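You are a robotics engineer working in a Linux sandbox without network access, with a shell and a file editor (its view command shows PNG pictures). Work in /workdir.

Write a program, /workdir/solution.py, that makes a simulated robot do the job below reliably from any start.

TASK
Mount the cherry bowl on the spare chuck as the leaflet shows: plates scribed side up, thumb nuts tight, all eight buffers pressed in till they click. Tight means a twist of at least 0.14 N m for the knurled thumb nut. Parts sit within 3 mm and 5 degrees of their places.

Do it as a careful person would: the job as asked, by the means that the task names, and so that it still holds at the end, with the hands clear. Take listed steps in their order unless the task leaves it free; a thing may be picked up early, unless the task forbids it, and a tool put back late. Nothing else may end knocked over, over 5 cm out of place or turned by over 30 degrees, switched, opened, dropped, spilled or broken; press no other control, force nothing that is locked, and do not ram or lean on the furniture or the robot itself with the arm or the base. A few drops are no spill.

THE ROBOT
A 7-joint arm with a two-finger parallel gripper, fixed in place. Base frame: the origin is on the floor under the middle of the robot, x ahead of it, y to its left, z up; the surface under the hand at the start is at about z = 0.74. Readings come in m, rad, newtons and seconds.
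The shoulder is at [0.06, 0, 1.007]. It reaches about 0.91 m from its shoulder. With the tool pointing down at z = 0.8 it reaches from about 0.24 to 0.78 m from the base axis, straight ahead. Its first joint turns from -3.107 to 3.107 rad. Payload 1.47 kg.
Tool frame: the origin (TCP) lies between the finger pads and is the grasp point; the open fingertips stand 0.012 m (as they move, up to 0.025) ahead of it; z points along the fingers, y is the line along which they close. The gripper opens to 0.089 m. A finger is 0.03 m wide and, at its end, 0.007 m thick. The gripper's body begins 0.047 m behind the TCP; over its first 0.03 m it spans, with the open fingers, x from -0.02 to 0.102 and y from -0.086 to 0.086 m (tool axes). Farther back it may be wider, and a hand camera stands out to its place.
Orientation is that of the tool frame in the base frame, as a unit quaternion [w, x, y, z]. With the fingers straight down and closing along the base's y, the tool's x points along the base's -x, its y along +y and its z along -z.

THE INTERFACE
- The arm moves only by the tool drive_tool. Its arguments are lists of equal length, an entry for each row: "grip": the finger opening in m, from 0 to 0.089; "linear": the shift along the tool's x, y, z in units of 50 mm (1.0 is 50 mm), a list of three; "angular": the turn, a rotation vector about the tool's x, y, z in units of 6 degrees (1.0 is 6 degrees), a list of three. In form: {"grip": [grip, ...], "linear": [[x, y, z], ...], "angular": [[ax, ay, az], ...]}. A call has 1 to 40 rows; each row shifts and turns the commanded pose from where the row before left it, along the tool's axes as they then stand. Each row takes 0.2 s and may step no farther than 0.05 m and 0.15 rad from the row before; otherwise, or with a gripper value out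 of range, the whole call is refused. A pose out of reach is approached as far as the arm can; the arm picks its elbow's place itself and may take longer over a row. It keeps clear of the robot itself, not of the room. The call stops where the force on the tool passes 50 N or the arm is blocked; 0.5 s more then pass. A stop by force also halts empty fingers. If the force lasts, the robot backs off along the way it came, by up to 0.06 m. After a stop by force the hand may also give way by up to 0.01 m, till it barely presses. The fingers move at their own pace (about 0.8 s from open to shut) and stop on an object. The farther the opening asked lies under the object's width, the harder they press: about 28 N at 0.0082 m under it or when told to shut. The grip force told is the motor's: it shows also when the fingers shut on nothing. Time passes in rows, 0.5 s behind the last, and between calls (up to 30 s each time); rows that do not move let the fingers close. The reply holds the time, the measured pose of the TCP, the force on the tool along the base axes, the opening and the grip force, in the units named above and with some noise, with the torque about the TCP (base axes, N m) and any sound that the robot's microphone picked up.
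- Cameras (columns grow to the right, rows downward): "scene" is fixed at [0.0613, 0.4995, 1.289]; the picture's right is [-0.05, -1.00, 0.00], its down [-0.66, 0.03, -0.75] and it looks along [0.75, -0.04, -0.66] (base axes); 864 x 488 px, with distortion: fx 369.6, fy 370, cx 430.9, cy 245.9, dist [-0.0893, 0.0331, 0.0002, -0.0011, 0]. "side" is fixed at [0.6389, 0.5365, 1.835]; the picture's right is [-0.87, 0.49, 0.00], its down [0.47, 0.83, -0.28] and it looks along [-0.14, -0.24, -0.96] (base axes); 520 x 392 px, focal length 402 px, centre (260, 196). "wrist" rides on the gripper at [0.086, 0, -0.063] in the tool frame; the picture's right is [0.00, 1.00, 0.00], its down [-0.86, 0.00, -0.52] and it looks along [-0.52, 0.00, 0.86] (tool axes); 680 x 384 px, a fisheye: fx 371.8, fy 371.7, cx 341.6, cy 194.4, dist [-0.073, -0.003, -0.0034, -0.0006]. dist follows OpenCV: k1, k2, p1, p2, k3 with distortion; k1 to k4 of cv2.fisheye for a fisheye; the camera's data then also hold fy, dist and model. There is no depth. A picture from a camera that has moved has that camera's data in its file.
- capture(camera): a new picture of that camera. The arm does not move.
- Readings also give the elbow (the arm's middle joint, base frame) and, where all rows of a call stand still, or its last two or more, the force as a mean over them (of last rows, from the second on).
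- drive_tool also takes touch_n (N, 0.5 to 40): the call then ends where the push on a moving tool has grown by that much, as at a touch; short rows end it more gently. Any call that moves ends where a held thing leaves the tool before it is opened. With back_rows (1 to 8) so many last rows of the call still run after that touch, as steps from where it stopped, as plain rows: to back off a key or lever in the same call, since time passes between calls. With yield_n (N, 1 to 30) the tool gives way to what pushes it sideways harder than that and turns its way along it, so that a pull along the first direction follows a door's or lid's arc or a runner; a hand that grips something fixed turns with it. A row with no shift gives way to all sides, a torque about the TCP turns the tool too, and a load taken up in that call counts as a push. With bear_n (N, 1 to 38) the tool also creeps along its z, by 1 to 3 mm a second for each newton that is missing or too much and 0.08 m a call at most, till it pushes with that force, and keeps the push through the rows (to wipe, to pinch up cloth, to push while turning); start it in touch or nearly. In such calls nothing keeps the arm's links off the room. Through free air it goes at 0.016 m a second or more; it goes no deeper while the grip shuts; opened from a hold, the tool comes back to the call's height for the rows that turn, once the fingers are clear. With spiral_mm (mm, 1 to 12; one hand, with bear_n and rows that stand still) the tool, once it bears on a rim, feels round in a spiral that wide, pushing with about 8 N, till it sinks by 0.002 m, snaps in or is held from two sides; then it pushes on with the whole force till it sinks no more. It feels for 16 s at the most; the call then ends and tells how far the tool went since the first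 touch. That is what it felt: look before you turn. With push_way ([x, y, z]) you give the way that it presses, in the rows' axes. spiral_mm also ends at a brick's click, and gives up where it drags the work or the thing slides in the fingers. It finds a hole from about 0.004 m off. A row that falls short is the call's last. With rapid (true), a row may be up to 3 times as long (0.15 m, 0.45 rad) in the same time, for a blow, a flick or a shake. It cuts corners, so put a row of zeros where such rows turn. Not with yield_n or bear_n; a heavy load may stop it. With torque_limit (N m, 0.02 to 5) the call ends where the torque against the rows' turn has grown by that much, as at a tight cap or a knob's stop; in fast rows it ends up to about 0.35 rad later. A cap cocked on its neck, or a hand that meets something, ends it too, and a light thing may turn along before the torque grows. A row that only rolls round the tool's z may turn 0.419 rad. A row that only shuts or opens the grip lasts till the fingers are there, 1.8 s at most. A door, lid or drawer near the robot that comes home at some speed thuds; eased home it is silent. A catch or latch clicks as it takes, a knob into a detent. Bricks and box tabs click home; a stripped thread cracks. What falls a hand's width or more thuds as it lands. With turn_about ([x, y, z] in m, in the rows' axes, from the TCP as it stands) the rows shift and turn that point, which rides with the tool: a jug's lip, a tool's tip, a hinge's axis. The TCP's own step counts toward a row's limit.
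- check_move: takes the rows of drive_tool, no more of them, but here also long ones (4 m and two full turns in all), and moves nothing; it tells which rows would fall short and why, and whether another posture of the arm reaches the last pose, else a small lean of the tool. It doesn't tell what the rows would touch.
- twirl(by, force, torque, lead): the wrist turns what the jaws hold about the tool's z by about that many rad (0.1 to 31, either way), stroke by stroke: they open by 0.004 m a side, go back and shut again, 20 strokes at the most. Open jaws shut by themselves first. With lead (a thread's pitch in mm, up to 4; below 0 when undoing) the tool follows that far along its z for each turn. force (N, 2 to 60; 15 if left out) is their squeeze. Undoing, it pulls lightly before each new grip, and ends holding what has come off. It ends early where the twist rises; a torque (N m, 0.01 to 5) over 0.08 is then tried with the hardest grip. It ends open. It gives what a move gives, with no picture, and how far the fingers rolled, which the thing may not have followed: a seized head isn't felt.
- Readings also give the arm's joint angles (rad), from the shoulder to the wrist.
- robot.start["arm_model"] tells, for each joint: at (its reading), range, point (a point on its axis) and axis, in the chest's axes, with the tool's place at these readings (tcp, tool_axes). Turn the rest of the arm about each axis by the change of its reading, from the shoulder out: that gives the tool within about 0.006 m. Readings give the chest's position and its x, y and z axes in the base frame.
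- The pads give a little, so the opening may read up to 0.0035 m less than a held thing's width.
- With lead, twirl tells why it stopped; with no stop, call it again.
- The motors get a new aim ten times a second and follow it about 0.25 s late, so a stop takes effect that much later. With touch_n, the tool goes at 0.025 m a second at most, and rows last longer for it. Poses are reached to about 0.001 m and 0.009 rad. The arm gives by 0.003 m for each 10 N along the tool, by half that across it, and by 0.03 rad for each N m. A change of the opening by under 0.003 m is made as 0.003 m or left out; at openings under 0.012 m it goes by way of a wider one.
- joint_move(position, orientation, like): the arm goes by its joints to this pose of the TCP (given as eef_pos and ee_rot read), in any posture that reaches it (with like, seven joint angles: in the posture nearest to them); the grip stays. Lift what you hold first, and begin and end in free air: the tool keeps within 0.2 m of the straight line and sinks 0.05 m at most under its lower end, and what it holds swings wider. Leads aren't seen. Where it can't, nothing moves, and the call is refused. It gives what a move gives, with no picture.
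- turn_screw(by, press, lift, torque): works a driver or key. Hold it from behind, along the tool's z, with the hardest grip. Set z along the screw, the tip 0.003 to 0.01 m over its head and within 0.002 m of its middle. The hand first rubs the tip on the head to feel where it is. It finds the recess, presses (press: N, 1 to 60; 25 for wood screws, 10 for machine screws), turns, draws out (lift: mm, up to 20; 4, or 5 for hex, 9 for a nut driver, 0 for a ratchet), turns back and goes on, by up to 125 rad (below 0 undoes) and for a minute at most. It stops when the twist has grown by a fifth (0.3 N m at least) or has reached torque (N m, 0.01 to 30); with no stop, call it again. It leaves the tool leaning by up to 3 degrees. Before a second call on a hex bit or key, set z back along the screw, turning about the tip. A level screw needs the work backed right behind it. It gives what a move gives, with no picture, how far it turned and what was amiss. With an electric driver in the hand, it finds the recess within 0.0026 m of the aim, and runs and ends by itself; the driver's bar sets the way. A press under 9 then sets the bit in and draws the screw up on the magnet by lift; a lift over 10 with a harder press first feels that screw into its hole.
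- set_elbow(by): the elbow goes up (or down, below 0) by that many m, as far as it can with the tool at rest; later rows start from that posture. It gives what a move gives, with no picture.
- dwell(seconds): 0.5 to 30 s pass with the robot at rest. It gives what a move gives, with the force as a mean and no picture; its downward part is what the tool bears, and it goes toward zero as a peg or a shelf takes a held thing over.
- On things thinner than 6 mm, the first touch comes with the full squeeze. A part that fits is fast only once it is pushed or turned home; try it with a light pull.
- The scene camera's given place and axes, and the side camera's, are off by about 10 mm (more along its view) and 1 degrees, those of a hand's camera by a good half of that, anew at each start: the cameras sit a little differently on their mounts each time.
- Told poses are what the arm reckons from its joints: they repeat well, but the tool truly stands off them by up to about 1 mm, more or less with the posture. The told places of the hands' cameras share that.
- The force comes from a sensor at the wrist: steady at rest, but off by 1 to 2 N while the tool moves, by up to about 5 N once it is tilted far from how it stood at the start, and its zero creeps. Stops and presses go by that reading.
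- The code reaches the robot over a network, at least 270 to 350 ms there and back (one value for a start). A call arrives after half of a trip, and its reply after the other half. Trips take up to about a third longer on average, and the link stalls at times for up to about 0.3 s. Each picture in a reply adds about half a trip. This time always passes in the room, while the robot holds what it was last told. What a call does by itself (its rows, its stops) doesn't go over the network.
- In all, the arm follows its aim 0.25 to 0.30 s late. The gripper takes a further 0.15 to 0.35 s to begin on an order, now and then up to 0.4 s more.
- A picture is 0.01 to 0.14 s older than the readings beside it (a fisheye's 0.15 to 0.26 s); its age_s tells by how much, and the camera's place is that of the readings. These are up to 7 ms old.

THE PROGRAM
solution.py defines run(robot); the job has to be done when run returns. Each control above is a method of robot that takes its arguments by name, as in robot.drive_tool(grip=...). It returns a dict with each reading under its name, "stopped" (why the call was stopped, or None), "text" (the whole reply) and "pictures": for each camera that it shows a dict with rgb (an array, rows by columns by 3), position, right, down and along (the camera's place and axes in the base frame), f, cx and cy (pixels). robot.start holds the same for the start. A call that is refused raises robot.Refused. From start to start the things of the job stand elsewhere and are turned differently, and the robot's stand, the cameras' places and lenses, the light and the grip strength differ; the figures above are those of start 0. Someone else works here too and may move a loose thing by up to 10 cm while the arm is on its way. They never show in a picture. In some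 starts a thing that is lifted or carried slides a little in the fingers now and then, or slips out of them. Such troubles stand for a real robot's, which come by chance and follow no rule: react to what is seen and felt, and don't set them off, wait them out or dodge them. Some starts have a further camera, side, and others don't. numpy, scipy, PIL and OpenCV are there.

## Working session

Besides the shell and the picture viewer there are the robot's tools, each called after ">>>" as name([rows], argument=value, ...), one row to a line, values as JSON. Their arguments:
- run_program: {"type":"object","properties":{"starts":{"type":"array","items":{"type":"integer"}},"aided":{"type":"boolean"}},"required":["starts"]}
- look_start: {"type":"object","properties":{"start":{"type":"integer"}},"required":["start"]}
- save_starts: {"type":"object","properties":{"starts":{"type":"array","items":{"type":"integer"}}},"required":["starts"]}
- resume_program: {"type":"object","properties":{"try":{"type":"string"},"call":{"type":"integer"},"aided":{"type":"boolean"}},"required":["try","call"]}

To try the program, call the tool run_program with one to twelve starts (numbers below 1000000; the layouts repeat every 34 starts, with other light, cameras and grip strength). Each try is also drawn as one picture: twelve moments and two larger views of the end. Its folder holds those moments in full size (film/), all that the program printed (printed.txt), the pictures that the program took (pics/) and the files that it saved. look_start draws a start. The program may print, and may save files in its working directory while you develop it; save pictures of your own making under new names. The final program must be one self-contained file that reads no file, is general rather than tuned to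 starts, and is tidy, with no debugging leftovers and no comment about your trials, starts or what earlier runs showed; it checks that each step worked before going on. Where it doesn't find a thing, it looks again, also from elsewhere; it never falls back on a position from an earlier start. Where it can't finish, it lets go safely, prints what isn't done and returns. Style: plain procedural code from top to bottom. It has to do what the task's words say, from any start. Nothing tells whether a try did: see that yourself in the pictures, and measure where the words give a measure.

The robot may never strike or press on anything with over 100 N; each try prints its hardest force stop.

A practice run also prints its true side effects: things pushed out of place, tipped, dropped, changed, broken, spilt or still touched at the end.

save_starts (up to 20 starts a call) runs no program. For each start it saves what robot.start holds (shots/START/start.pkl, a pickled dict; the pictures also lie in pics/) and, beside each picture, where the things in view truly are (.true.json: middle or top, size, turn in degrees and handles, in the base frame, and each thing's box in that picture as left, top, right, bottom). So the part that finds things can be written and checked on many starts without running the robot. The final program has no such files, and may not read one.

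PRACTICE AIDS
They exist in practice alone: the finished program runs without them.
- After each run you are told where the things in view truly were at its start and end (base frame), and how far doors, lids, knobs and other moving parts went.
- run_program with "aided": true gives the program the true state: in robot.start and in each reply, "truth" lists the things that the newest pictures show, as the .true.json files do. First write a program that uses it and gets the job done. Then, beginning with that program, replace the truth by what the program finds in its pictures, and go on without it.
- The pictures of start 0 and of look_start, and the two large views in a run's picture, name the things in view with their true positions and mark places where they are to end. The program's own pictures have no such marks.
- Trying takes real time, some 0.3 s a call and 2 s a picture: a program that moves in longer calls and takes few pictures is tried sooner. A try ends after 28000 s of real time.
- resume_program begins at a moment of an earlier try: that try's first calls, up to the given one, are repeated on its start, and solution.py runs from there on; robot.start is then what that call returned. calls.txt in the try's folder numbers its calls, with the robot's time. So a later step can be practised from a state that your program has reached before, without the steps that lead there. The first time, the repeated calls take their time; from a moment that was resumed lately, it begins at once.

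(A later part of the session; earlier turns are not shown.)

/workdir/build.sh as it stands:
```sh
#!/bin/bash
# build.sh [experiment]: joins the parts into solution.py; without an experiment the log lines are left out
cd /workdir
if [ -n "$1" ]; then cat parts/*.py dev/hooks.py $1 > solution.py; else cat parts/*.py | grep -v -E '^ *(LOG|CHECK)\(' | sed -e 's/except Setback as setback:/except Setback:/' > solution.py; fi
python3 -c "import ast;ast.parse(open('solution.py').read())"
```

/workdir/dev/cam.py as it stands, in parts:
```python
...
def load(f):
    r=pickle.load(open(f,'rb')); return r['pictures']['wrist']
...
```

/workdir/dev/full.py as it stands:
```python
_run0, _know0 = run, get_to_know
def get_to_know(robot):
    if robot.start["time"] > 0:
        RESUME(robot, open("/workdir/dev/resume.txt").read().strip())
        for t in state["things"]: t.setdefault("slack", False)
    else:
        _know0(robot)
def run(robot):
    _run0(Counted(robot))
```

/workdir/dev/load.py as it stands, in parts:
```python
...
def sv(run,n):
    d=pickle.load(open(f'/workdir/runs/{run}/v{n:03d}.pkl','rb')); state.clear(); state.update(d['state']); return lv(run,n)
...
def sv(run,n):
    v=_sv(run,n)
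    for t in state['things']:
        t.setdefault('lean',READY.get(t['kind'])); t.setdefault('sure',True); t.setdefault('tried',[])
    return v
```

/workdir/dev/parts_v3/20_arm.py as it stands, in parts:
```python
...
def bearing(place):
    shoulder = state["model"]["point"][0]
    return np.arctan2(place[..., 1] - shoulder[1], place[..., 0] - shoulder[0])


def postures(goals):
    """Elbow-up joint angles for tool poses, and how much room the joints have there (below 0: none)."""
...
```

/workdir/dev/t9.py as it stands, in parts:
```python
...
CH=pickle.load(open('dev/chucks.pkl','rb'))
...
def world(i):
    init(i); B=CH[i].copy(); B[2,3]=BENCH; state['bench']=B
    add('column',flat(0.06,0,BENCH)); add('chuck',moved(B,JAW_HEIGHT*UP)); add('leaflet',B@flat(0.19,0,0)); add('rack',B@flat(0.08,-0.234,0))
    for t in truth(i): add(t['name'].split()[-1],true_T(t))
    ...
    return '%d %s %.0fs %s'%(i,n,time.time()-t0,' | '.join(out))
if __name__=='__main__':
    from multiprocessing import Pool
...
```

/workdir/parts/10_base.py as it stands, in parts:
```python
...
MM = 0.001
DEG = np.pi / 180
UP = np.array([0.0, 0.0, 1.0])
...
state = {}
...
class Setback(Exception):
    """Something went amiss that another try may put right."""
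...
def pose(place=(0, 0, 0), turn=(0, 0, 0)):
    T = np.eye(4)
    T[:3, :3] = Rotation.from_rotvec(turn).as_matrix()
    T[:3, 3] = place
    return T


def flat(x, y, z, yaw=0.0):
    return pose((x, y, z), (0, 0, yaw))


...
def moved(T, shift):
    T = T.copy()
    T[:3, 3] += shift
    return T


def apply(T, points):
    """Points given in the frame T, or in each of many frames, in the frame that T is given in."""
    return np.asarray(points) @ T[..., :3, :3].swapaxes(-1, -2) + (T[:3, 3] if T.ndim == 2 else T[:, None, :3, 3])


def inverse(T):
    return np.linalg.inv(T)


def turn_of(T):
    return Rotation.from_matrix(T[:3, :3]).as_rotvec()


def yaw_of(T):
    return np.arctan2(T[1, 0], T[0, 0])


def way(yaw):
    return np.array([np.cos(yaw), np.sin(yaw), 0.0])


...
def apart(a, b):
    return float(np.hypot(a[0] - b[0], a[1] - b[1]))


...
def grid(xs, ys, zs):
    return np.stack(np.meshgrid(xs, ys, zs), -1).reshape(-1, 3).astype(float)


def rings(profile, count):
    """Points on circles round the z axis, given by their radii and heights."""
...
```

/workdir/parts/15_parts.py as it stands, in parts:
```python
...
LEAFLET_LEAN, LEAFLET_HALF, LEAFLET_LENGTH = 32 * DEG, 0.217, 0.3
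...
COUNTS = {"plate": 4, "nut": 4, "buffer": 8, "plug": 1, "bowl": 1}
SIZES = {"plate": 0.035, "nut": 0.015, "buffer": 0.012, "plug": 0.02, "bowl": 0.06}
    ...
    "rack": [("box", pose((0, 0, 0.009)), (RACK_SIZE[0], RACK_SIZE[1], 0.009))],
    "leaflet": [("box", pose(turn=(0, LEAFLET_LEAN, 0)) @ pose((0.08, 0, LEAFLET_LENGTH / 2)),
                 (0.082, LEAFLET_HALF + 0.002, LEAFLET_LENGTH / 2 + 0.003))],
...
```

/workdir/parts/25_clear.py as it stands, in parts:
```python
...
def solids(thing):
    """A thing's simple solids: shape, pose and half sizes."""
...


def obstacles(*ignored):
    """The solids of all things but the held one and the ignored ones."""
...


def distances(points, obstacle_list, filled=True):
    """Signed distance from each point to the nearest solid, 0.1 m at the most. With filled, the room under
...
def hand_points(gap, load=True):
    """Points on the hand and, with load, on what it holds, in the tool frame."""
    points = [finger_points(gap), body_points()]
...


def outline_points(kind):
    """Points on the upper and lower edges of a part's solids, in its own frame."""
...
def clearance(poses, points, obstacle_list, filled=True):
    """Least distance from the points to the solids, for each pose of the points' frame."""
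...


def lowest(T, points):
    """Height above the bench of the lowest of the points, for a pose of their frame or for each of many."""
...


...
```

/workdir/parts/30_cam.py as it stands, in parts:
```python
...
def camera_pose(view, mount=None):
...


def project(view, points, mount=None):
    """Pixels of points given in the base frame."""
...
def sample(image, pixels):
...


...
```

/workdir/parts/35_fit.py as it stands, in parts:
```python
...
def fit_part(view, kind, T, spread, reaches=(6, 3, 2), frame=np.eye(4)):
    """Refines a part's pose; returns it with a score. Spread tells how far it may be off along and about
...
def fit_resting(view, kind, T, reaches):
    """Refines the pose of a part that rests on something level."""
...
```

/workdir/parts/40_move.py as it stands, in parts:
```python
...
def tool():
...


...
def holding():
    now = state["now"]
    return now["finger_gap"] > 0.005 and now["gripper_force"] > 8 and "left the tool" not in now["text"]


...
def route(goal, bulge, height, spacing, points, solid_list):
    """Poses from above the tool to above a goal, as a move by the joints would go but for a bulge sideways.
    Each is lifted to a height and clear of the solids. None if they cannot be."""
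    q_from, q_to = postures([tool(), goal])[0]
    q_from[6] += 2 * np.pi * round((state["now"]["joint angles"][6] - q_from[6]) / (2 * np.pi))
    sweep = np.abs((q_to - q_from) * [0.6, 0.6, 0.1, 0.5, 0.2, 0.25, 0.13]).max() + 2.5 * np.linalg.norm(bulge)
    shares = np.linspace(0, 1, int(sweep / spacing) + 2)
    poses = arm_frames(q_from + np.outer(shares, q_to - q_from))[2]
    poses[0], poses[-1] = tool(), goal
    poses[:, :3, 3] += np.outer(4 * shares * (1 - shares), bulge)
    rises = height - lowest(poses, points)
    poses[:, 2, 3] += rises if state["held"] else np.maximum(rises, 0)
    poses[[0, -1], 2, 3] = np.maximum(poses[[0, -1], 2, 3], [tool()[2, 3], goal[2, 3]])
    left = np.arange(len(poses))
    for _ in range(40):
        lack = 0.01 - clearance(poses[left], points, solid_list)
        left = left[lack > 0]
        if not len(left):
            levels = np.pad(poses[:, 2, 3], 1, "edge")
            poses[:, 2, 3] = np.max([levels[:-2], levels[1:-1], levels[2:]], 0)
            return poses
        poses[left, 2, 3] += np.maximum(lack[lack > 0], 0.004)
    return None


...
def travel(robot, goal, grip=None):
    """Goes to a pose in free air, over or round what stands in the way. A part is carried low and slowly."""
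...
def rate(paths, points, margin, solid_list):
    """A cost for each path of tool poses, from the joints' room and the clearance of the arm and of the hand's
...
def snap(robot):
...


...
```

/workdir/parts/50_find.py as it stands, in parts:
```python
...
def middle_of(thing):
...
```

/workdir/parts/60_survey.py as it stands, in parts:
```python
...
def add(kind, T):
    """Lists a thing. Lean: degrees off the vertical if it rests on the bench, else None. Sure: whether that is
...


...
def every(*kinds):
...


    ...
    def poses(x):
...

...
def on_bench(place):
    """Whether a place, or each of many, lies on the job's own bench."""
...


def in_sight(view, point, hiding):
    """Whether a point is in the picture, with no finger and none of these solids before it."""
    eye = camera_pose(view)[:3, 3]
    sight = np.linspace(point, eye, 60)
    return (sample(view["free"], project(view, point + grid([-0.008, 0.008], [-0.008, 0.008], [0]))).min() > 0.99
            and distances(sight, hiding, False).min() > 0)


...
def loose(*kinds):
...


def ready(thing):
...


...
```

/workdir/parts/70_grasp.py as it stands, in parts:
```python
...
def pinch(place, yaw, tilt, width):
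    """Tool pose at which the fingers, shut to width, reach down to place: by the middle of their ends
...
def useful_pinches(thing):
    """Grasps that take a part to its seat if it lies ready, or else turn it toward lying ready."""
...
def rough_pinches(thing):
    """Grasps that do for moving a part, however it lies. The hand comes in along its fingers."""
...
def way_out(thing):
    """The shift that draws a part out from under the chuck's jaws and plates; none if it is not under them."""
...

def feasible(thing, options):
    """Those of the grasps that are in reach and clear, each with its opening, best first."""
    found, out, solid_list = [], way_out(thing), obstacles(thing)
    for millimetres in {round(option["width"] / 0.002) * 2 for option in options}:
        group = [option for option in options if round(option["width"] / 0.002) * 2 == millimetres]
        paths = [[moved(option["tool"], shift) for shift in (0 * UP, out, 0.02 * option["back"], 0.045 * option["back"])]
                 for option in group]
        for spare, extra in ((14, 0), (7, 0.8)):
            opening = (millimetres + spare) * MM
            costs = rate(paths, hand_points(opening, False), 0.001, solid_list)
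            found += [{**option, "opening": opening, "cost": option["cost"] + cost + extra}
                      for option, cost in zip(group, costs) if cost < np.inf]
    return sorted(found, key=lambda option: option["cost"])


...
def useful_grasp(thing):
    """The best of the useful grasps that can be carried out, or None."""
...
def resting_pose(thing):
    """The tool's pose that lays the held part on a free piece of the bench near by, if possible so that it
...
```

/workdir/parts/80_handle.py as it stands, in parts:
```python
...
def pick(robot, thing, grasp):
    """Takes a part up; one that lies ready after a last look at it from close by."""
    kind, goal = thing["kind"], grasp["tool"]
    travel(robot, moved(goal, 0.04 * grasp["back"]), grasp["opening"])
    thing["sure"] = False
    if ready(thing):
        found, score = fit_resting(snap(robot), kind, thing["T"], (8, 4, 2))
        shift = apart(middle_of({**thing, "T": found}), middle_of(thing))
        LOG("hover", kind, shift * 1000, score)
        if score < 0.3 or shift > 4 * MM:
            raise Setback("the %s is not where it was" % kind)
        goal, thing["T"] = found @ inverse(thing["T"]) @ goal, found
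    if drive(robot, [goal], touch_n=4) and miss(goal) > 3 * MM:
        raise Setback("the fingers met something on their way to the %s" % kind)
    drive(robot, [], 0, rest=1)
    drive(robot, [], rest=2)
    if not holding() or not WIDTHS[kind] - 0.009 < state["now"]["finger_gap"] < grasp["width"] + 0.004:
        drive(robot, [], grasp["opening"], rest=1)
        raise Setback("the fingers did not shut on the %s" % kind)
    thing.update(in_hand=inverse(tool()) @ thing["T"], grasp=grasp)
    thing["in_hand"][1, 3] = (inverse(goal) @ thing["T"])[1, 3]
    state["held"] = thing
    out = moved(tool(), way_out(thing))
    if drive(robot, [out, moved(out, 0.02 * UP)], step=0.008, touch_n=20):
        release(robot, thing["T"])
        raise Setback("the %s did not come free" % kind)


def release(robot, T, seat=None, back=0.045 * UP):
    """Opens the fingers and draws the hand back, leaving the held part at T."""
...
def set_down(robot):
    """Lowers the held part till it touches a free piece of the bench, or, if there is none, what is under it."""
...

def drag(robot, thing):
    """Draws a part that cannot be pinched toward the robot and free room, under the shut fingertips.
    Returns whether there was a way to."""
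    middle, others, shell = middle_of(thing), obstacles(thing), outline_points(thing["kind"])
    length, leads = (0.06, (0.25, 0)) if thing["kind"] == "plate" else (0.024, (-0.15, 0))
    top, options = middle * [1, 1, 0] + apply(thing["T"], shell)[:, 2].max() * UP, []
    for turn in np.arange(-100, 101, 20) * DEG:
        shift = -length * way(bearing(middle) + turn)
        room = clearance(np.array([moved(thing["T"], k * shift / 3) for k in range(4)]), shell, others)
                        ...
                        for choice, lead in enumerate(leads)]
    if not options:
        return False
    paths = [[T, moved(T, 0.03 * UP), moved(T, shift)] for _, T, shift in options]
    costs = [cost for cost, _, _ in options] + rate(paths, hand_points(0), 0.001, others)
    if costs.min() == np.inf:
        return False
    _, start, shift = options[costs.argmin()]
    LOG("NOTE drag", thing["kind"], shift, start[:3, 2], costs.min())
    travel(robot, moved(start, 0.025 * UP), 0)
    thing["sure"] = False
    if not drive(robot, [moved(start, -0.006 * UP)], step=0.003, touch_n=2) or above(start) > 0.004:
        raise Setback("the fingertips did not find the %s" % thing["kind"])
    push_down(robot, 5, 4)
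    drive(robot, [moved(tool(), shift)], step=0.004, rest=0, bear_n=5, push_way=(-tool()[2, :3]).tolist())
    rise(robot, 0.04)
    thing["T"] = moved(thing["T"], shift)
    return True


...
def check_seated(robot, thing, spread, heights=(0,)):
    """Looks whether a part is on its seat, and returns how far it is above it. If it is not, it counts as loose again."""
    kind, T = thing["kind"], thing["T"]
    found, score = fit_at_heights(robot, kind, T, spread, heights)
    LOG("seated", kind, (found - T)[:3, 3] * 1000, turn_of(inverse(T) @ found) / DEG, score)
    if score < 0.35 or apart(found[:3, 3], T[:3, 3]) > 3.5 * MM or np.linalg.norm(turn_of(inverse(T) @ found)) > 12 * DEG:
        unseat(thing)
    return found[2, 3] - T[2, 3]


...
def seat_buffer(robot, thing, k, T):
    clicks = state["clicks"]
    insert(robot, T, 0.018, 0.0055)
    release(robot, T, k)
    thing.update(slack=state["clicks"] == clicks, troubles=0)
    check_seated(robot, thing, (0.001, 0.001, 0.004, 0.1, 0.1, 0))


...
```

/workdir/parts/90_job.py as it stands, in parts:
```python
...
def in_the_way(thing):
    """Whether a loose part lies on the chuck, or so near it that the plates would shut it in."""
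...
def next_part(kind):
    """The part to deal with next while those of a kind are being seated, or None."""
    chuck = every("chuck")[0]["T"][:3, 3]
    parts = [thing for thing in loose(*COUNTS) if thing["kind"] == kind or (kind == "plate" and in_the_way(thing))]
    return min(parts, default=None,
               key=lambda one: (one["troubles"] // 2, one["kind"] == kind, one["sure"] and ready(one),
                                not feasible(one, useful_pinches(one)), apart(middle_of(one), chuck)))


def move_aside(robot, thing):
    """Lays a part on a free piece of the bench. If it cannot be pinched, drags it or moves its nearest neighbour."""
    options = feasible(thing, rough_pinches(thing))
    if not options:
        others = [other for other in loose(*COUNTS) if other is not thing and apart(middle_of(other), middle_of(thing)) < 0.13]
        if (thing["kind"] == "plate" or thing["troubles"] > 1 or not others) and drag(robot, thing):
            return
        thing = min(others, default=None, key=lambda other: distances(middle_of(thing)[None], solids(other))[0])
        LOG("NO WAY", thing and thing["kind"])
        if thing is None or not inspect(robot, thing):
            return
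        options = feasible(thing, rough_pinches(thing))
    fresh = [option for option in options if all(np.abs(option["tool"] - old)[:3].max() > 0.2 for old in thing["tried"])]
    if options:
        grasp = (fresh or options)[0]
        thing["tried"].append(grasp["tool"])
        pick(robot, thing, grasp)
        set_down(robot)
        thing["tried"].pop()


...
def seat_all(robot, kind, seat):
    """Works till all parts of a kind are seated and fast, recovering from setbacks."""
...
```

View /workdir/tmp/m.png

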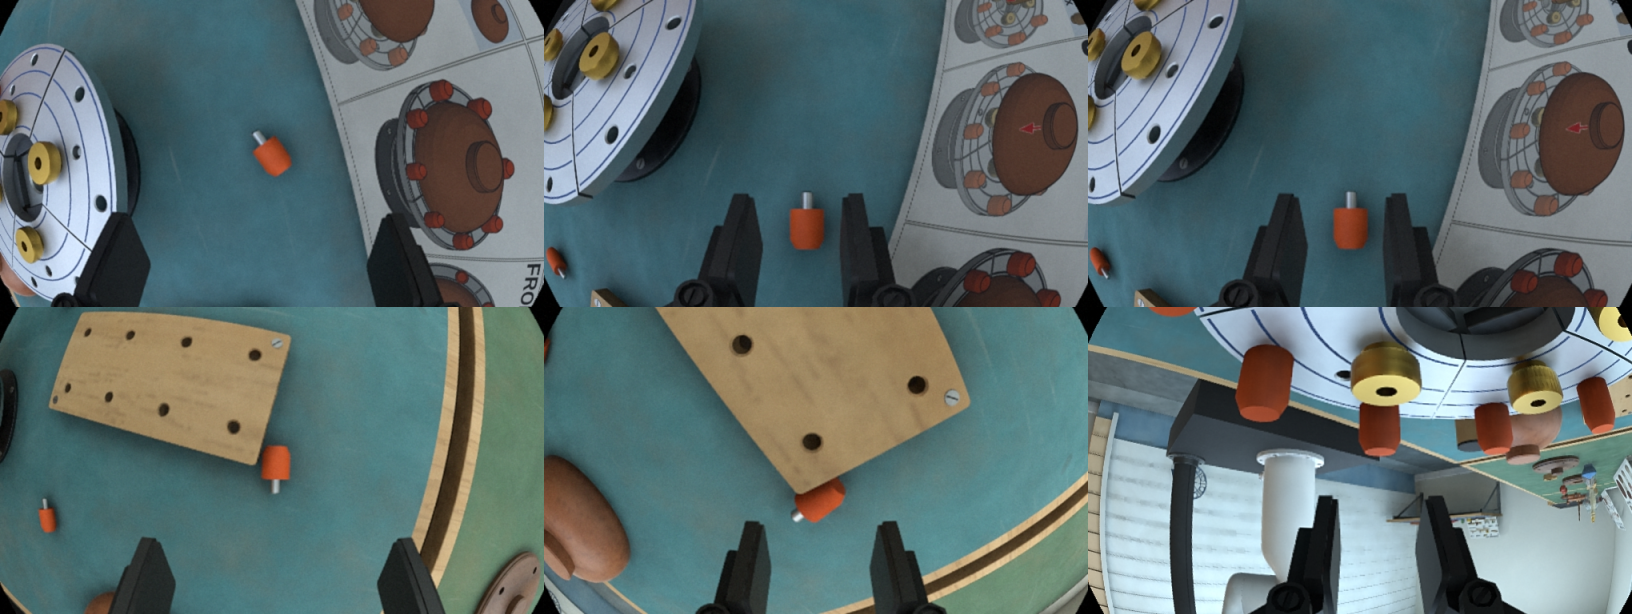

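```bash
cd /workdir && cat > dev/t11.py <<'E'
exec(open('/workdir/dev/load.py').read())
v=sv('027_start35',56)
T=moved(tool(),(0.0016,0,-0.0334))
print(T)
P=hand_points(0.032); W=apply(T,P)
for th in state['things']:
    d=distances(W,solids(th),False)
    if d.min()<0.04: print(th['kind'],th['T'][:3,3],d.min(),P[d.argmin()],W[d.argmin()])
print(lowest(T,P),P[W[:,2].argmin()])
print(every('leaflet')[0]['T'], apply(inverse(state['bench']),every('leaflet')[0]['T'][:3,3]))
E
python3 dev/t11.py; grep -n "216\b" runs/027_start35/calls.txt | head -3; grep "#216\|#231" runs/027_start35/log.txt; ls runs/027_start35/ | grep -v pkl; ls runs/027_start35/film; Q=1 W=260 ./LL 027_start44 452 475
```

```text
[[-0.2508  0.9347 -0.252   0.6648]
 [ 0.659   0.3555  0.6628 -0.032 ]
 [ 0.7091  0.0002 -0.7051  0.777 ]
 [ 0.      0.      0.      1.    ]]
leaflet [0.7099 0.0097 0.74  ] 0.005197994153613522 [-0.008   0.0677 -0.0455] [ 0.7415 -0.0434  0.8034]
buffer [ 0.655  -0.0086  0.749 ] 0.006124980564129662 [-0.016  -0.016   0.0248] [ 0.6476 -0.0318  0.7482]
0.008196628473807088 [-0.016  -0.023   0.0248]
[[ 1.     -0.0087  0.      0.7099]
 [ 0.0087  1.      0.      0.0097]
 [ 0.      0.      1.      0.74  ]
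 [ 0.      0.      0.      1.    ]] [ 0.1999 -0.0114  0.    ]
216:216 1194.4 s drive_tool
1191 #216    drive 4 {'touch_n': 4} [0.6648, -0.032, 0.777] F [0.3, 0.1, 0.3] M [-0.05, 0.03, 0.05] gap 0.032 0.1 q [-0.4, 1.2, 0.4, 0.9, 0.3, 1.6, -2.2] ["stopped in row 3: the force on the tool changed by as much as was asked; the commanded pose now lies on the row's line, as far along as the tool got"]
1194 #216 SETBACK the fingers met something on their way to the buffer
1237 #231    drive 3 {'touch_n': 4} [0.6645, -0.0324, 0.774] F [0.3, 0.2, 0.2] M [-0.06, 0.04, 0.06] gap 0.0316 0.0 q [-0.5, 1.2, 0.4, 0.9, 0.3, 1.6, -2.2] ["stopped in row 2: the force on the tool changed by as much as was asked; the commanded pose now lies on the row's line, as far along as the tool got"]
1240 #231 SETBACK the fingers met something on their way to the buffer
calls.txt
film
film.png
log.txt
pics
printed.txt
solution.py
00_0s.png
01_40s.png
02_94s.png
03_154s.png
04_225s.png
05_319s.png
06_607s.png
07_914s.png
08_1334s.png
09_1568s.png
10_1830s.png
11_2108s.png
1845 #452 snap 110
1845 #452 PART buffer [0.5401, -0.2795, 0.749] 90 aside
1845 #452 route 7 0.14
1845 #453 drive 17 [0.5398, -0.2789, 0.8069] F [0.8, 0.9, 0.1] gap 0.0444 0.1 q [-0.4, 0.5, -0.1, 1.9, 0.1, 0.8, -1.6] 
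1852 #454 snap 111
1852 #454 hover buffer 0.6361 0.5417
1852 #455 drive 4 {'touch_n': 4} [0.5394, -0.2798, 0.7667] F [1.2, 0.7, -0.1] gap 0.0444 0.1 q [-0.4, 0.6, -0.1, 1.9, 0.1, 0.7, -1.6] 
1855 #456 drive 1 [0.5369, -0.2797, 0.7669] F [-3.7, 2.1, 1.8] gap 0.0232 27.8 q [-0.5, 0.6, -0.1, 1.9, 0.1, 0.7, -1.6] 
1857 #457 drive 2 [0.5369, -0.2797, 0.7669] F [-3.8, 2.1, 2.0] gap 0.0232 28.1 q [-0.5, 0.6, -0.1, 1.9, 0.1, 0.7, -1.6] 
1858 #458 drive 6 {'touch_n': 20} [0.537, -0.2789, 0.7695] F [-0.4, 0.6, -0.6] gap 0.0228 27.8 q [-0.4, 0.6, -0.1, 1.9, 0.1, 0.7, -1.6] ["stopped in row 4 TOUCH]
1860 #459 drive 1 [0.5371, -0.279, 0.7695] F [0.8, 0.5, -0.1] gap 0.0436 0.0 q [-0.4, 0.6, -0.1, 1.9, 0.1, 0.7, -1.6] 
1862 #460 drive 6 [0.5368, -0.2786, 0.8141] F [1.1, 0.8, -0.5] gap 0.0436 0.0 q [-0.4, 0.5, -0.1, 1.9, 0.0, 0.8, -1.6] 
1864 #460 SETBACK the buffer did not come free
1864 #461 drive 4 [0.5363, -0.2785, 0.8544] F [1.1, 0.8, -0.4] gap 0.0436 0.1 q [-0.4, 0.4, -0.1, 1.9, 0.0, 0.9, -1.6] 
1866 #461 route 16 0.32
1866 #462 drive 35 [0.5371, -0.2816, 0.8452] F [0.8, 0.4, -0.1] gap 0.0888 0.1 q [0.0, 0.5, -0.7, 1.8, 0.4, 0.9, 1.7] 
1874 #463 joint 0 {'position': [0.537, -0.282, 0.845], 'orientation': [-0.001, -0.302, 0.953, 0.001], 'like': [-0.533, 0.418, 0.0, 1.853, -0.0, 0.874, 1.995]} [0.5373, -0.2818, 0.8455] F [0.8, 0.6, -0.3] gap 0.0888 0.2 q [-0.5, 0.4, -0.0, 1.9, -0.0, 0.9, 2.0] 
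1876 #464 snap 112
1876 #464 route 10 0.2
1876 #465 drive 23 [0.5432, -0.2829, 0.8447] F [0.9, 1.3, 0.1] gap 0.0888 0.0 q [-0.8, 0.5, 0.3, 1.8, -0.2, 0.9, 0.1] 
1883 #466 snap 113
1883 #466 route 9 0.18
1883 #467 drive 13 [0.5139, -0.2661, 0.8424] F [0.3, 0.8, 0.4] gap 0.0888 0.0 q [-0.9, 0.2, 0.3, 2.3, -0.2, 0.3, 0.1] 
1887 #468 snap 114
1887 #468 route 24 0.48
1887 #469 drive 28 [0.5362, -0.345, 0.8445] F [1.5, -1.0, 1.0] gap 0.0888 0.0 q [-1.2, 1.2, 0.8, 0.9, -0.1, 1.7, -2.1] 
1894 #470 joint 0 {'position': [0.536, -0.345, 0.844], 'orientation': [-0.259, 0.684, 0.621, 0.282], 'like': [-0.863, 1.058, 0.014, 0.871, 0.538, 1.782, -2.369]} [0.5359, -0.3452, 0.845] F [1.2, -0.8, 0.4] gap 0.0888 0.1 q [-0.9, 1.1, 0.0, 0.9, 0.5, 1.8, -2.4]
1896 #471 snap 115
1896 #471 poses buffer [(0, 0.303), (90, 0.51), (180, 0.273)] 0.513 True
1896 #471 LOCATE buffer 0.5098 90 [0.5399, -0.2816, 0.749] 90.0
1896 #471 route 11 0.22
1896 #472 drive 15 [0.53, -0.3259, 0.843] F [0.9, 0.0, 0.5] gap 0.0888 0.0 q [-0.7, 0.7, -0.1, 1.5, 0.5, 1.3, -2.3] 
1902 #473 snap 116
1902 #473 PART buffer [0.5399, -0.2819, 0.749] 90 aside
1902 #473 route 17 0.34
1902 #474 drive 37 [0.54, -0.2814, 0.8065] F [0.8, 1.1, 0.0] gap 0.04 0.0 q [0.1, 0.6, -0.7, 1.8, 0.5, 0.9, 1.2] 
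1912 #475 snap 117
1912 #475 hover buffer 0.5491 0.7917
```

```bash
cd /workdir && python3 - <<'E'
import re
def sub(path, a, b):
    s=open(path).read(); assert s.count(a)==1, (path,a,s.count(a)); open(path,'w').write(s.replace(a,b))
sub('parts/15_parts.py','pose(turn=(0, LEAFLET_LEAN, 0)) @ pose((0.08','pose(turn=(0, LEAFLET_LEAN - 4 * DEG, 0)) @ pose((0.08')
sub('parts/60_survey.py','''def in_sight(view, point, hiding):
    """Whether a point is in the picture, with no finger and none of these solids before it."""
    eye = camera_pose(view)[:3, 3]
    sight = np.linspace(point, eye, 60)
    return (sample(view["free"], project(view, point + grid([-0.008, 0.008], [-0.008, 0.008], [0]))).min() > 0.99
            and distances(sight, hiding, False).min() > 0)
''','''def hidden(view, points, hiding):
    """Whether any of these solids stands before any of the points."""
    return distances(np.linspace(points, camera_pose(view)[:3, 3], 60).reshape(-1, 3), hiding, False).min() <= 0


def in_sight(view, point, hiding):
    """Whether a point is in the picture, with no finger and none of these solids before it."""
    around = point + grid([-0.008, 0.008], [-0.008, 0.008], [0])
    return sample(view["free"], project(view, around)).min() > 0.99 and not hidden(view, point, hiding)
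''')
sub('parts/70_grasp.py','''def feasible(thing, options):
    """Those of the grasps that are in reach and clear, each with its opening, best first."""
''','''def failures(thing, grasp):
    """How often a grasp much like this one has failed on a part."""
    return sum(np.abs((grasp["tool"] - old) * [1, 1, 1, 20]).max() < 0.2 for old in thing["tried"])


def feasible(thing, options):
    """Those of the grasps that are in reach and clear and have not failed twice, each with its opening, best first."""
    options = [option for option in options if failures(thing, option) < 2]
''')
sub('parts/70_grasp.py','"cost": option["cost"] + cost + extra}','"cost": option["cost"] + cost + extra + 2 * failures(thing, option)}')
sub('parts/80_handle.py','''    travel(robot, moved(goal, 0.04 * grasp["back"]), grasp["opening"])
    thing["sure"] = False
    if ready(thing):
        found, score = fit_resting(snap(robot), kind, thing["T"], (8, 4, 2))
''','''    thing["tried"].append(goal)
    travel(robot, moved(goal, 0.04 * grasp["back"]), grasp["opening"])
    thing["sure"], view = False, snap(robot)
    if ready(thing) and not hidden(view, middle_of(thing) + rings([(SIZES[kind] / 2, 0)], 6), obstacles(thing)):
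        found, score = fit_resting(view, kind, thing["T"], (8, 4, 2))
''')
sub('parts/80_handle.py','''        raise Setback("the %s did not come free" % kind)
''','''        raise Setback("the %s did not come free" % kind)
    thing["tried"] = []
''')
sub('parts/90_job.py','''    fresh = [option for option in options if all(np.abs(option["tool"] - old)[:3].max() > 0.2 for old in thing["tried"])]
    if options:
        grasp = (fresh or options)[0]
        thing["tried"].append(grasp["tool"])
        pick(robot, thing, grasp)
        set_down(robot)
        thing["tried"].pop()
''','''    if options:
        pick(robot, thing, options[0])
        set_down(robot)
''')
sub('parts/90_job.py','''               key=lambda one: (one["troubles"] // 2, one["kind"] == kind, one["sure"] and ready(one),
                                not feasible(one, useful_pinches(one)), apart(middle_of(one), chuck)))''',
'''               key=lambda one: (kind == "plate" and not in_the_way(one), one["troubles"] // 2, one["sure"] and ready(one),
                                not feasible(one, useful_pinches(one)), apart(middle_of(one), chuck)))''')
E
cat > dev/t12.py <<'E'
exec(open('/workdir/dev/load.py').read())
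import re,os
def job(run):
    out=[]; sn=0
    for l in open(f'/workdir/runs/{run}/log.txt'):
        w=l.split()
        if len(w)<4: continue
        if w[2]=='snap': sn=int(w[3])
        if w[2]=='hover':
            v=sv(run,sn); th=min(loose(w[3]),key=lambda t:np.linalg.norm(middle_of(t)-tool()[:3,3]-(0.04*tool()[:3,2])))
            h=hidden(v,middle_of(th)+rings([(SIZES[w[3]]/2,0)],6),obstacles(th))
            if h or float(w[5])<0.45: out.append('%s v%d hover %s %s %s hidden=%s'%(run,sn,w[3],w[4],w[5],h))
        if w[2]=='seated' and w[3]=='buffer':
            d=pickle.load(open(f'/workdir/runs/{run}/v{sn:03d}.pkl','rb'))
            if d['gap']<0.01: continue
            v=sv(run,sn); th=min([t for t in every('buffer') if t['seat'] is not None],key=lambda t:apart(middle_of(t),apply(tool(),(0,0,0.015))))
            r=[]
            for s in (0.1,0.02):
                f,sc=fit_part(v,'buffer',th['T'],(0.001,0.001,0.004,s,s,0),(9,5,3,2))
                r+=[sc,apart(f[:3,3],th['T'][:3,3])*1000,np.linalg.norm(turn_of(inverse(th['T'])@f))/DEG]
            if min(r[0],r[3])<0.55 or max(r[1],r[4])>2.5 or r[2]>8: out.append('%s v%d seated %s'%(run,sn,np.round(r,2)))
    return out
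from multiprocessing import Pool
for r in Pool(2).imap(job,[os.path.basename(d) for d in sorted(glob.glob('/workdir/runs/02[47]*')) if os.path.exists(d+'/v020.pkl')]):
    for l in r: print(l,flush=True)
E
time python3 dev/t12.py
```

```text
024_start38 v19 hover buffer 0.3705 0.4375 hidden=True
024_start38 v61 hover nut 0.4896 0.6591 hidden=True
024_start38 v80 seated [0.92 2.39 1.36 0.94 2.55 0.51]
024_start42 v18 hover buffer 0.0 0.0 hidden=False
024_start42 v76 seated [0.96 2.72 5.28 0.92 2.44 0.59]
024_start42 v110 seated [0.94 2.64 2.07 0.92 2.43 0.7 ]
024_start42 v114 seated [0.98 2.77 3.18 0.98 3.12 0.48]
024_start53 v33 hover plate 3.3617 0.0345 hidden=False
024_start6 v88 hover buffer 3.0382 0.2083 hidden=True
024_start6 v105 seated [0.94 1.77 4.09 0.98 2.7  2.2 ]
024_start63 v77 seated [1.   2.78 1.54 1.   2.96 0.38]
024_start64 v51 hover nut 0.0 0.0 hidden=False
024_start64 v115 seated [1.   1.79 5.71 0.98 2.78 2.12]
024_start66 v18 hover buffer 0.0 0.0 hidden=False
024_start66 v120 seated [0.96 2.41 2.57 0.98 2.9  0.79]
024_start67 v22 hover buffer 0.2365 0.8958 hidden=True
024_start67 v86 seated [0.92 1.46 6.68 0.9  2.68 1.26]
027_start34 v94 seated [ 0.44  0.14 17.5   0.73  0.21  0.06]
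027_start35 v80 hover buffer 0.0 0.0 hidden=False
027_start36 v87 seated [1.   2.63 0.46 1.   2.63 0.23]
027_start41 v18 hover nut 0.0 0.0 hidden=False
027_start44 v47 hover buffer 0.83 0.5833 hidden=True
027_start45 v18 hover nut 0.0 0.0 hidden=True
027_start45 v52 hover nut 0.0 0.0 hidden=False
027_start45 v58 hover nut 0.8355 0.8636 hidden=True
027_start46 v106 seated [1.   2.53 1.24 1.   2.77 0.66]
027_start47 v57 hover buffer 0.7868 0.3542 hidden=True
027_start47 v65 hover plate 3.3319 0.0345 hidden=False
027_start47 v140 seated [0.94 1.98 3.49 0.98 2.6  1.36]
027_start51 v78 hover buffer 0.8571 0.3958 hidden=True
027_start51 v93 seated [0.94 2.54 0.15 0.94 2.56 0.08]
027_start54 v18 hover buffer 0.0 0.0 hidden=True
027_start54 v24 hover buffer 0.9689 0.2083 hidden=True
real	0m55.430s
user	1m47.328s
sys	0m2.082s
```

```bash
cd /workdir && python3 - <<'E'
import re
def sub(path, a, b):
    s=open(path).read(); assert s.count(a)==1, (path,a,s.count(a)); open(path,'w').write(s.replace(a,b))
sub('parts/80_handle.py','''    thing["sure"], view = False, snap(robot)
    if ready(thing) and not hidden(''','''    thing["sure"], view = False, ready(thing) and snap(robot)
    if view and not hidden(''')
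sub('parts/80_handle.py','> 3.5 * MM or np.linalg','> 4.5 * MM or np.linalg')
sub('parts/80_handle.py','(0.001, 0.001, 0.004, 0.1, 0.1, 0)','(0.001, 0.001, 0.004, 0.04, 0.04, 0)')
s=open('parts/80_handle.py').read()
a=s.index('def drag('); b=s.index('    LOG("NOTE drag"')
s=s[:a]+'''def drag_plan(thing):
    """Where to set the shut fingertips on a part, and the shift that draws it toward free room and easy reach.
    None if there is no way to."""
    kind, middle, others, shell = thing["kind"], middle_of(thing), obstacles(thing), outline_points(thing["kind"])
    length, leads = (0.06, (0.25, 0)) if kind == "plate" else (0.024, (-0.15, 0))
    top, options = middle * [1, 1, 0] + apply(thing["T"], shell)[:, 2].max() * UP, []
    for shift in rings([(length, 0)], 18):
        room = clearance(np.array([moved(thing["T"], k * shift / 3) for k in range(4)]), shell, others)
        reach = apart(middle + shift, state["model"]["point"][0])
        if room[1:].min() > min(room[0], 0.003) and on_bench(middle + 2 * shift):
            cost = 60 * max(reach - 0.55, 0.35 - reach, 0) - 100 * min(room[-1], 0.03)
            options += [(cost + abs(side) / 4 + tilt + choice, pinch(top + lead * shift, bearing(middle) + side, tilt, 0), shift)
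                        for side, tilt, _ in grid(np.arange(-150, 180, 30), [0, 20, 35, 45, 55], [0]) * DEG
                        for choice, lead in enumerate(leads)]
    if not options:
        return None
    paths = [[T, moved(T, 0.03 * UP), moved(T, shift)] for _, T, shift in options]
    costs = [cost for cost, _, _ in options] + rate(paths, hand_points(0), 0.001, others)
    return options[costs.argmin()][1:] if costs.min() < np.inf else None


def drag(robot, thing, start, shift):
    """Draws a part over the bench under the shut fingertips."""
'''+s[b:]
s=s.replace('start[:3, 2], costs.min())','start[:3, 2])').replace('''    thing["T"] = moved(thing["T"], shift)
    return True
''','''    thing["T"] = moved(thing["T"], shift)
''')
open('parts/80_handle.py','w').write(s)
sub('parts/90_job.py','''        if (thing["kind"] == "plate" or thing["troubles"] > 1 or not others) and drag(robot, thing):
            return
''','''        plan = (thing["kind"] == "plate" or thing["troubles"] > 1 or not others) and drag_plan(thing)
        if plan:
            drag(robot, thing, *plan)
            return
''')
E
cat > dev/h1.py <<'E'
# planner-only harness: perfect sight and perfect moves
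exec(open('/workdir/dev/t9.py').read().split("def job")[0])
EV=[]
def LOG(*a):
    if str(a[0]).startswith(('NOTE','NO WAY','SETBACK')): EV.append(' '.join(str(np.round(x,3) if isinstance(x,np.ndarray) else x) for x in a[:3]))
def CHECK(*a): pass
class R:
    class Refused(Exception): pass
def put(T):
    q,room=postures([T]); r=Rotation.from_matrix(T[:3,:3]).as_quat()
    state['now']={**state['now'],'eef_pos':T[:3,3].copy(),'ee_rot':np.roll(r,1),'joint angles':q[0],'text':'','gripper_force':20}
def drive(robot,poses,grip=None,**k):
    if grip is not None: state['now']={**state['now'],'finger_gap':grip}
    if len(poses): put(poses[-1])
    return 'touch' if k.get('touch_n')==2 else None
def holding(): return True
def inspect(robot,thing): thing['sure']=True; return True
def search(robot,turn): pass
def pick(robot,thing,grasp):
    thing['tried'].append(grasp['tool'])
    travel(robot,moved(grasp['tool'],0.04*grasp['back']),grasp['opening']); put(grasp['tool'])
    thing.update(in_hand=inverse(tool())@thing['T'],grasp=grasp); state['held']=thing; state['now']['finger_gap']=grasp['width']
    put(moved(tool(),way_out(thing)+0.02*UP)); thing['tried']=[]; N[0]+=1
_sd=set_down
def set_down(robot):
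    th=state['held']
    if resting_pose(th) is None: EV.append('NOPLACE '+th['kind'])
    _sd(robot); T=th['T']; k=th['kind']; m=middle_of(th)
    lean=90*round(np.arccos(np.clip(T[2,2],-1,1))/(90*DEG))
    th.update(T=rest(k,m,lean,yaw_of(T) if lean!=90 else np.arctan2(T[1,2],T[0,2])),lean=lean)
def rest(k,m,lean,yaw):
    T=flat(0,0,0,yaw)@pose(turn=(0,np.pi/2,0) if lean==90 else (lean*DEG,0,0))
    T=moved(T,(m-middle_of({'kind':k,'T':T}))*[1,1,0]); P=outline_points(k)
    return moved(T,-lowest(T,P)*UP)
def seat_any(robot,thing,k,T):
    travel(robot,moved(T@inverse(thing['in_hand']),0.03*UP)); put(T@inverse(thing['in_hand'])); release(robot,T,k)
N=[0]
def job(a):
    i,seed=a; world(i); EV.clear(); N[0]=0; state.update(lost=None,clicks=0); t0=time.time(); rnd=np.random.default_rng(seed*100+i)
    state['now']=dict(state['now']); state['now']['text']=''
    moves=[]
    if seed:
        L=loose(*COUNTS)
        for j in rnd.choice(len(L),6,replace=False):
            th=L[j]
            for _ in range(200):
                d=rnd.uniform(0.04,0.1)*way(rnd.uniform(0,7)); lean=th['lean']
                if seed%2==0 and th['kind']!='bowl' and rnd.random()<0.5: lean=rnd.choice([0,180] if th['kind'] in('plate','nut') else [90] if th['kind']=='plug' else [90,180])
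                T=rest(th['kind'],middle_of(th)+d,lean,rnd.uniform(0,7))
                c=clearance(T[None],outline_points(th['kind']),obstacles(th))[0]; P=apply(inverse(state['bench']),apply(T,outline_points(th['kind'])))
                if c>0.002 and P[:,0].min()>-0.24 and P[:,1].min()>-0.45 and P[:,1].max()<0.5 and P[:,0].max()<0.3: th.update(T=T,lean=lean); break
    try:
        for kind in COUNTS: seat_all(R,kind,seat_any)
        res='ok'
    except Failed as e:
        res='FAILED %s '%e+' '.join('%s b%s r%.2f lean%s'%(t['kind'],np.round(apply(inverse(state['bench']),middle_of(t))[:2],2),apart(middle_of(t),(0.06,0)),t['lean']) for t in loose(kind))
        pickle.dump(dict(state),open('/workdir/tmp/h_%d_%d.pkl'%a,'wb'))
    return '%s %s picks %d %.0fs | %s'%(a,res,N[0],time.time()-t0,' | '.join(EV[:7])[:400])
if __name__=='__main__':
    from multiprocessing import Pool
    A=eval(sys.argv[1])
    for r in Pool(2).imap(job,A): print(r,flush=True)
E
time OMP_NUM_THREADS=1 python3 dev/h1.py "[(20,0),(30,0)]"
```

```text
(20, 0) FAILED a buffer was not found  picks 21 60s | 
(30, 0) FAILED a buffer was not found  picks 22 65s | 
real	1m5.275s
user	2m4.141s
sys	0m0.382s
```

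```bash
cd /workdir && cat > dev/t11.py <<'E'
exec(open('/workdir/dev/t9.py').read().split("def job")[0])
for i in range(34):
    if i not in CH: print(i,'no chuck'); continue
    world(i); print(i,[len(every(k)) for k in COUNTS],end=' | ')
sv('027_start54',17); state['lost']=None
for t in loose('plate'):
    print(middle_of(t),in_the_way(t),useful_grasp(t) is not None,len(feasible(t,rough_pinches(t))),drag_plan(t))
sv('027_start54',49)
for t in loose('plate'):
    print(middle_of(t),in_the_way(t),useful_grasp(t) is not None,len(feasible(t,rough_pinches(t))),drag_plan(t))
E
time python3 dev/t11.py
```

```text
0 [4, 4, 6, 1, 1] | 1 [4, 4, 6, 1, 1] | 2 [4, 4, 6, 1, 1] | 3 [4, 4, 6, 1, 1] | 4 [4, 4, 6, 1, 1] | 5 [4, 4, 6, 1, 1] | 6 [4, 4, 6, 1, 1] | 7 [4, 4, 6, 1, 1] | 8 [4, 4, 6, 1, 1] | 9 [4, 4, 6, 1, 1] | 10 [4, 4, 6, 1, 1] | 11 [4, 4, 6, 1, 1] | 12 [4, 4, 6, 1, 1] | 13 [4, 4, 6, 1, 1] | 14 [4, 4, 6, 1, 1] | 15 [4, 4, 6, 1, 1] | 16 [4, 4, 6, 1, 1] | 17 [4, 4, 6, 1, 1] | 18 [4, 4, 6, 1, 1] | 19 [4, 4, 6, 1, 1] | 20 [4, 4, 6, 1, 1] | 21 [4, 4, 6, 1, 1] | 22 [4, 4, 6, 1, 1] | 23 [4, 4, 6, 1, 1] | 24 [4, 4, 6, 1, 1] | 25 [4, 4, 6, 1, 1] | 26 [4, 4, 6, 1, 1] | 27 [4, 4, 6, 1, 1] | 28 [4, 4, 6, 1, 1] | 29 no chuck
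30 [4, 4, 6, 1, 1] | 31 [4, 4, 6, 1, 1] | 32 [4, 4, 6, 1, 1] | 33 [4, 4, 6, 1, 1] | [0.222  0.3297 0.746 ] False True 152 (array([[ 0.4409,  0.8976,  0.    ,  0.2079],
       [ 0.8976, -0.4409, -0.    ,  0.3349],
       [ 0.    ,  0.    , -1.    ,  0.7765],
       [ 0.    ,  0.    ,  0.    ,  1.    ]]), array([-0.0564,  0.0205,  0.    ]))
[0.3044 0.4694 0.746 ] True False 0 (array([[ 0.4618,  0.887 ,  0.    ,  0.2929],
       [ 0.887 , -0.4618, -0.    ,  0.479 ],
       [ 0.    ,  0.    , -1.    ,  0.7765],
       [ 0.    ,  0.    ,  0.    ,  1.    ]]), array([-0.046 ,  0.0386,  0.    ]))
[0.1078 0.6273 0.746 ] False True 132 (array([[ 0.076 ,  0.9971,  0.    ,  0.1003],
       [ 0.9971, -0.076 , -0.    ,  0.6143],
       [ 0.    ,  0.    , -1.    ,  0.7765],
       [ 0.    ,  0.    ,  0.    ,  1.    ]]), array([-0.03 , -0.052,  0.   ]))
[0.1422 0.4832 0.746 ] False True 40 (array([[ 0.1678,  0.9858,  0.    ,  0.1282],
       [ 0.9858, -0.1678, -0.    ,  0.478 ],
       [ 0.    ,  0.    , -1.    ,  0.7765],
       [ 0.    ,  0.    ,  0.    ,  1.    ]]), array([-0.0564, -0.0205,  0.    ]))
[0.305  0.4699 0.746 ] True False 0 (array([[-0.5368,  0.8437,  0.    ,  0.2935],
       [ 0.8437,  0.5368,  0.    ,  0.4795],
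       [ 0.    ,  0.    , -1.    ,  0.7765],
       [ 0.    ,  0.    ,  0.    ,  1.    ]]), array([-0.046 ,  0.0386,  0.    ]))
real	0m9.546s
user	0m14.436s
sys	0m0.451s
```

```bash
cd /workdir && python3 - <<'E'
s=open('dev/h1.py').read()
s=s.replace('''    moves=[]
''','''    while len(every('buffer'))<8:
        m=apply(state['bench'],(rnd.uniform(-0.2,0.17),rnd.uniform(-0.42,0.45),0)); T=rest('buffer',m,90,rnd.uniform(0,7))
        if clearance(T[None],outline_points('buffer'),obstacles())[0]>0.015 and 0.27<apart(m,(0.06,0))<0.72: add('buffer',T)
''').replace("Pool(2)","Pool(int(sys.argv[2]))")
open('dev/h1.py','w').write(s)
E
./build.sh dev/full.py; (OMP_NUM_THREADS=1 nohup python3 dev/h1.py "[(i,s) for s in (2,1,4) for i in range(34) if i!=29]" 1 > tmp/h1.txt 2>&1 &)
```

```text
(no output)
```

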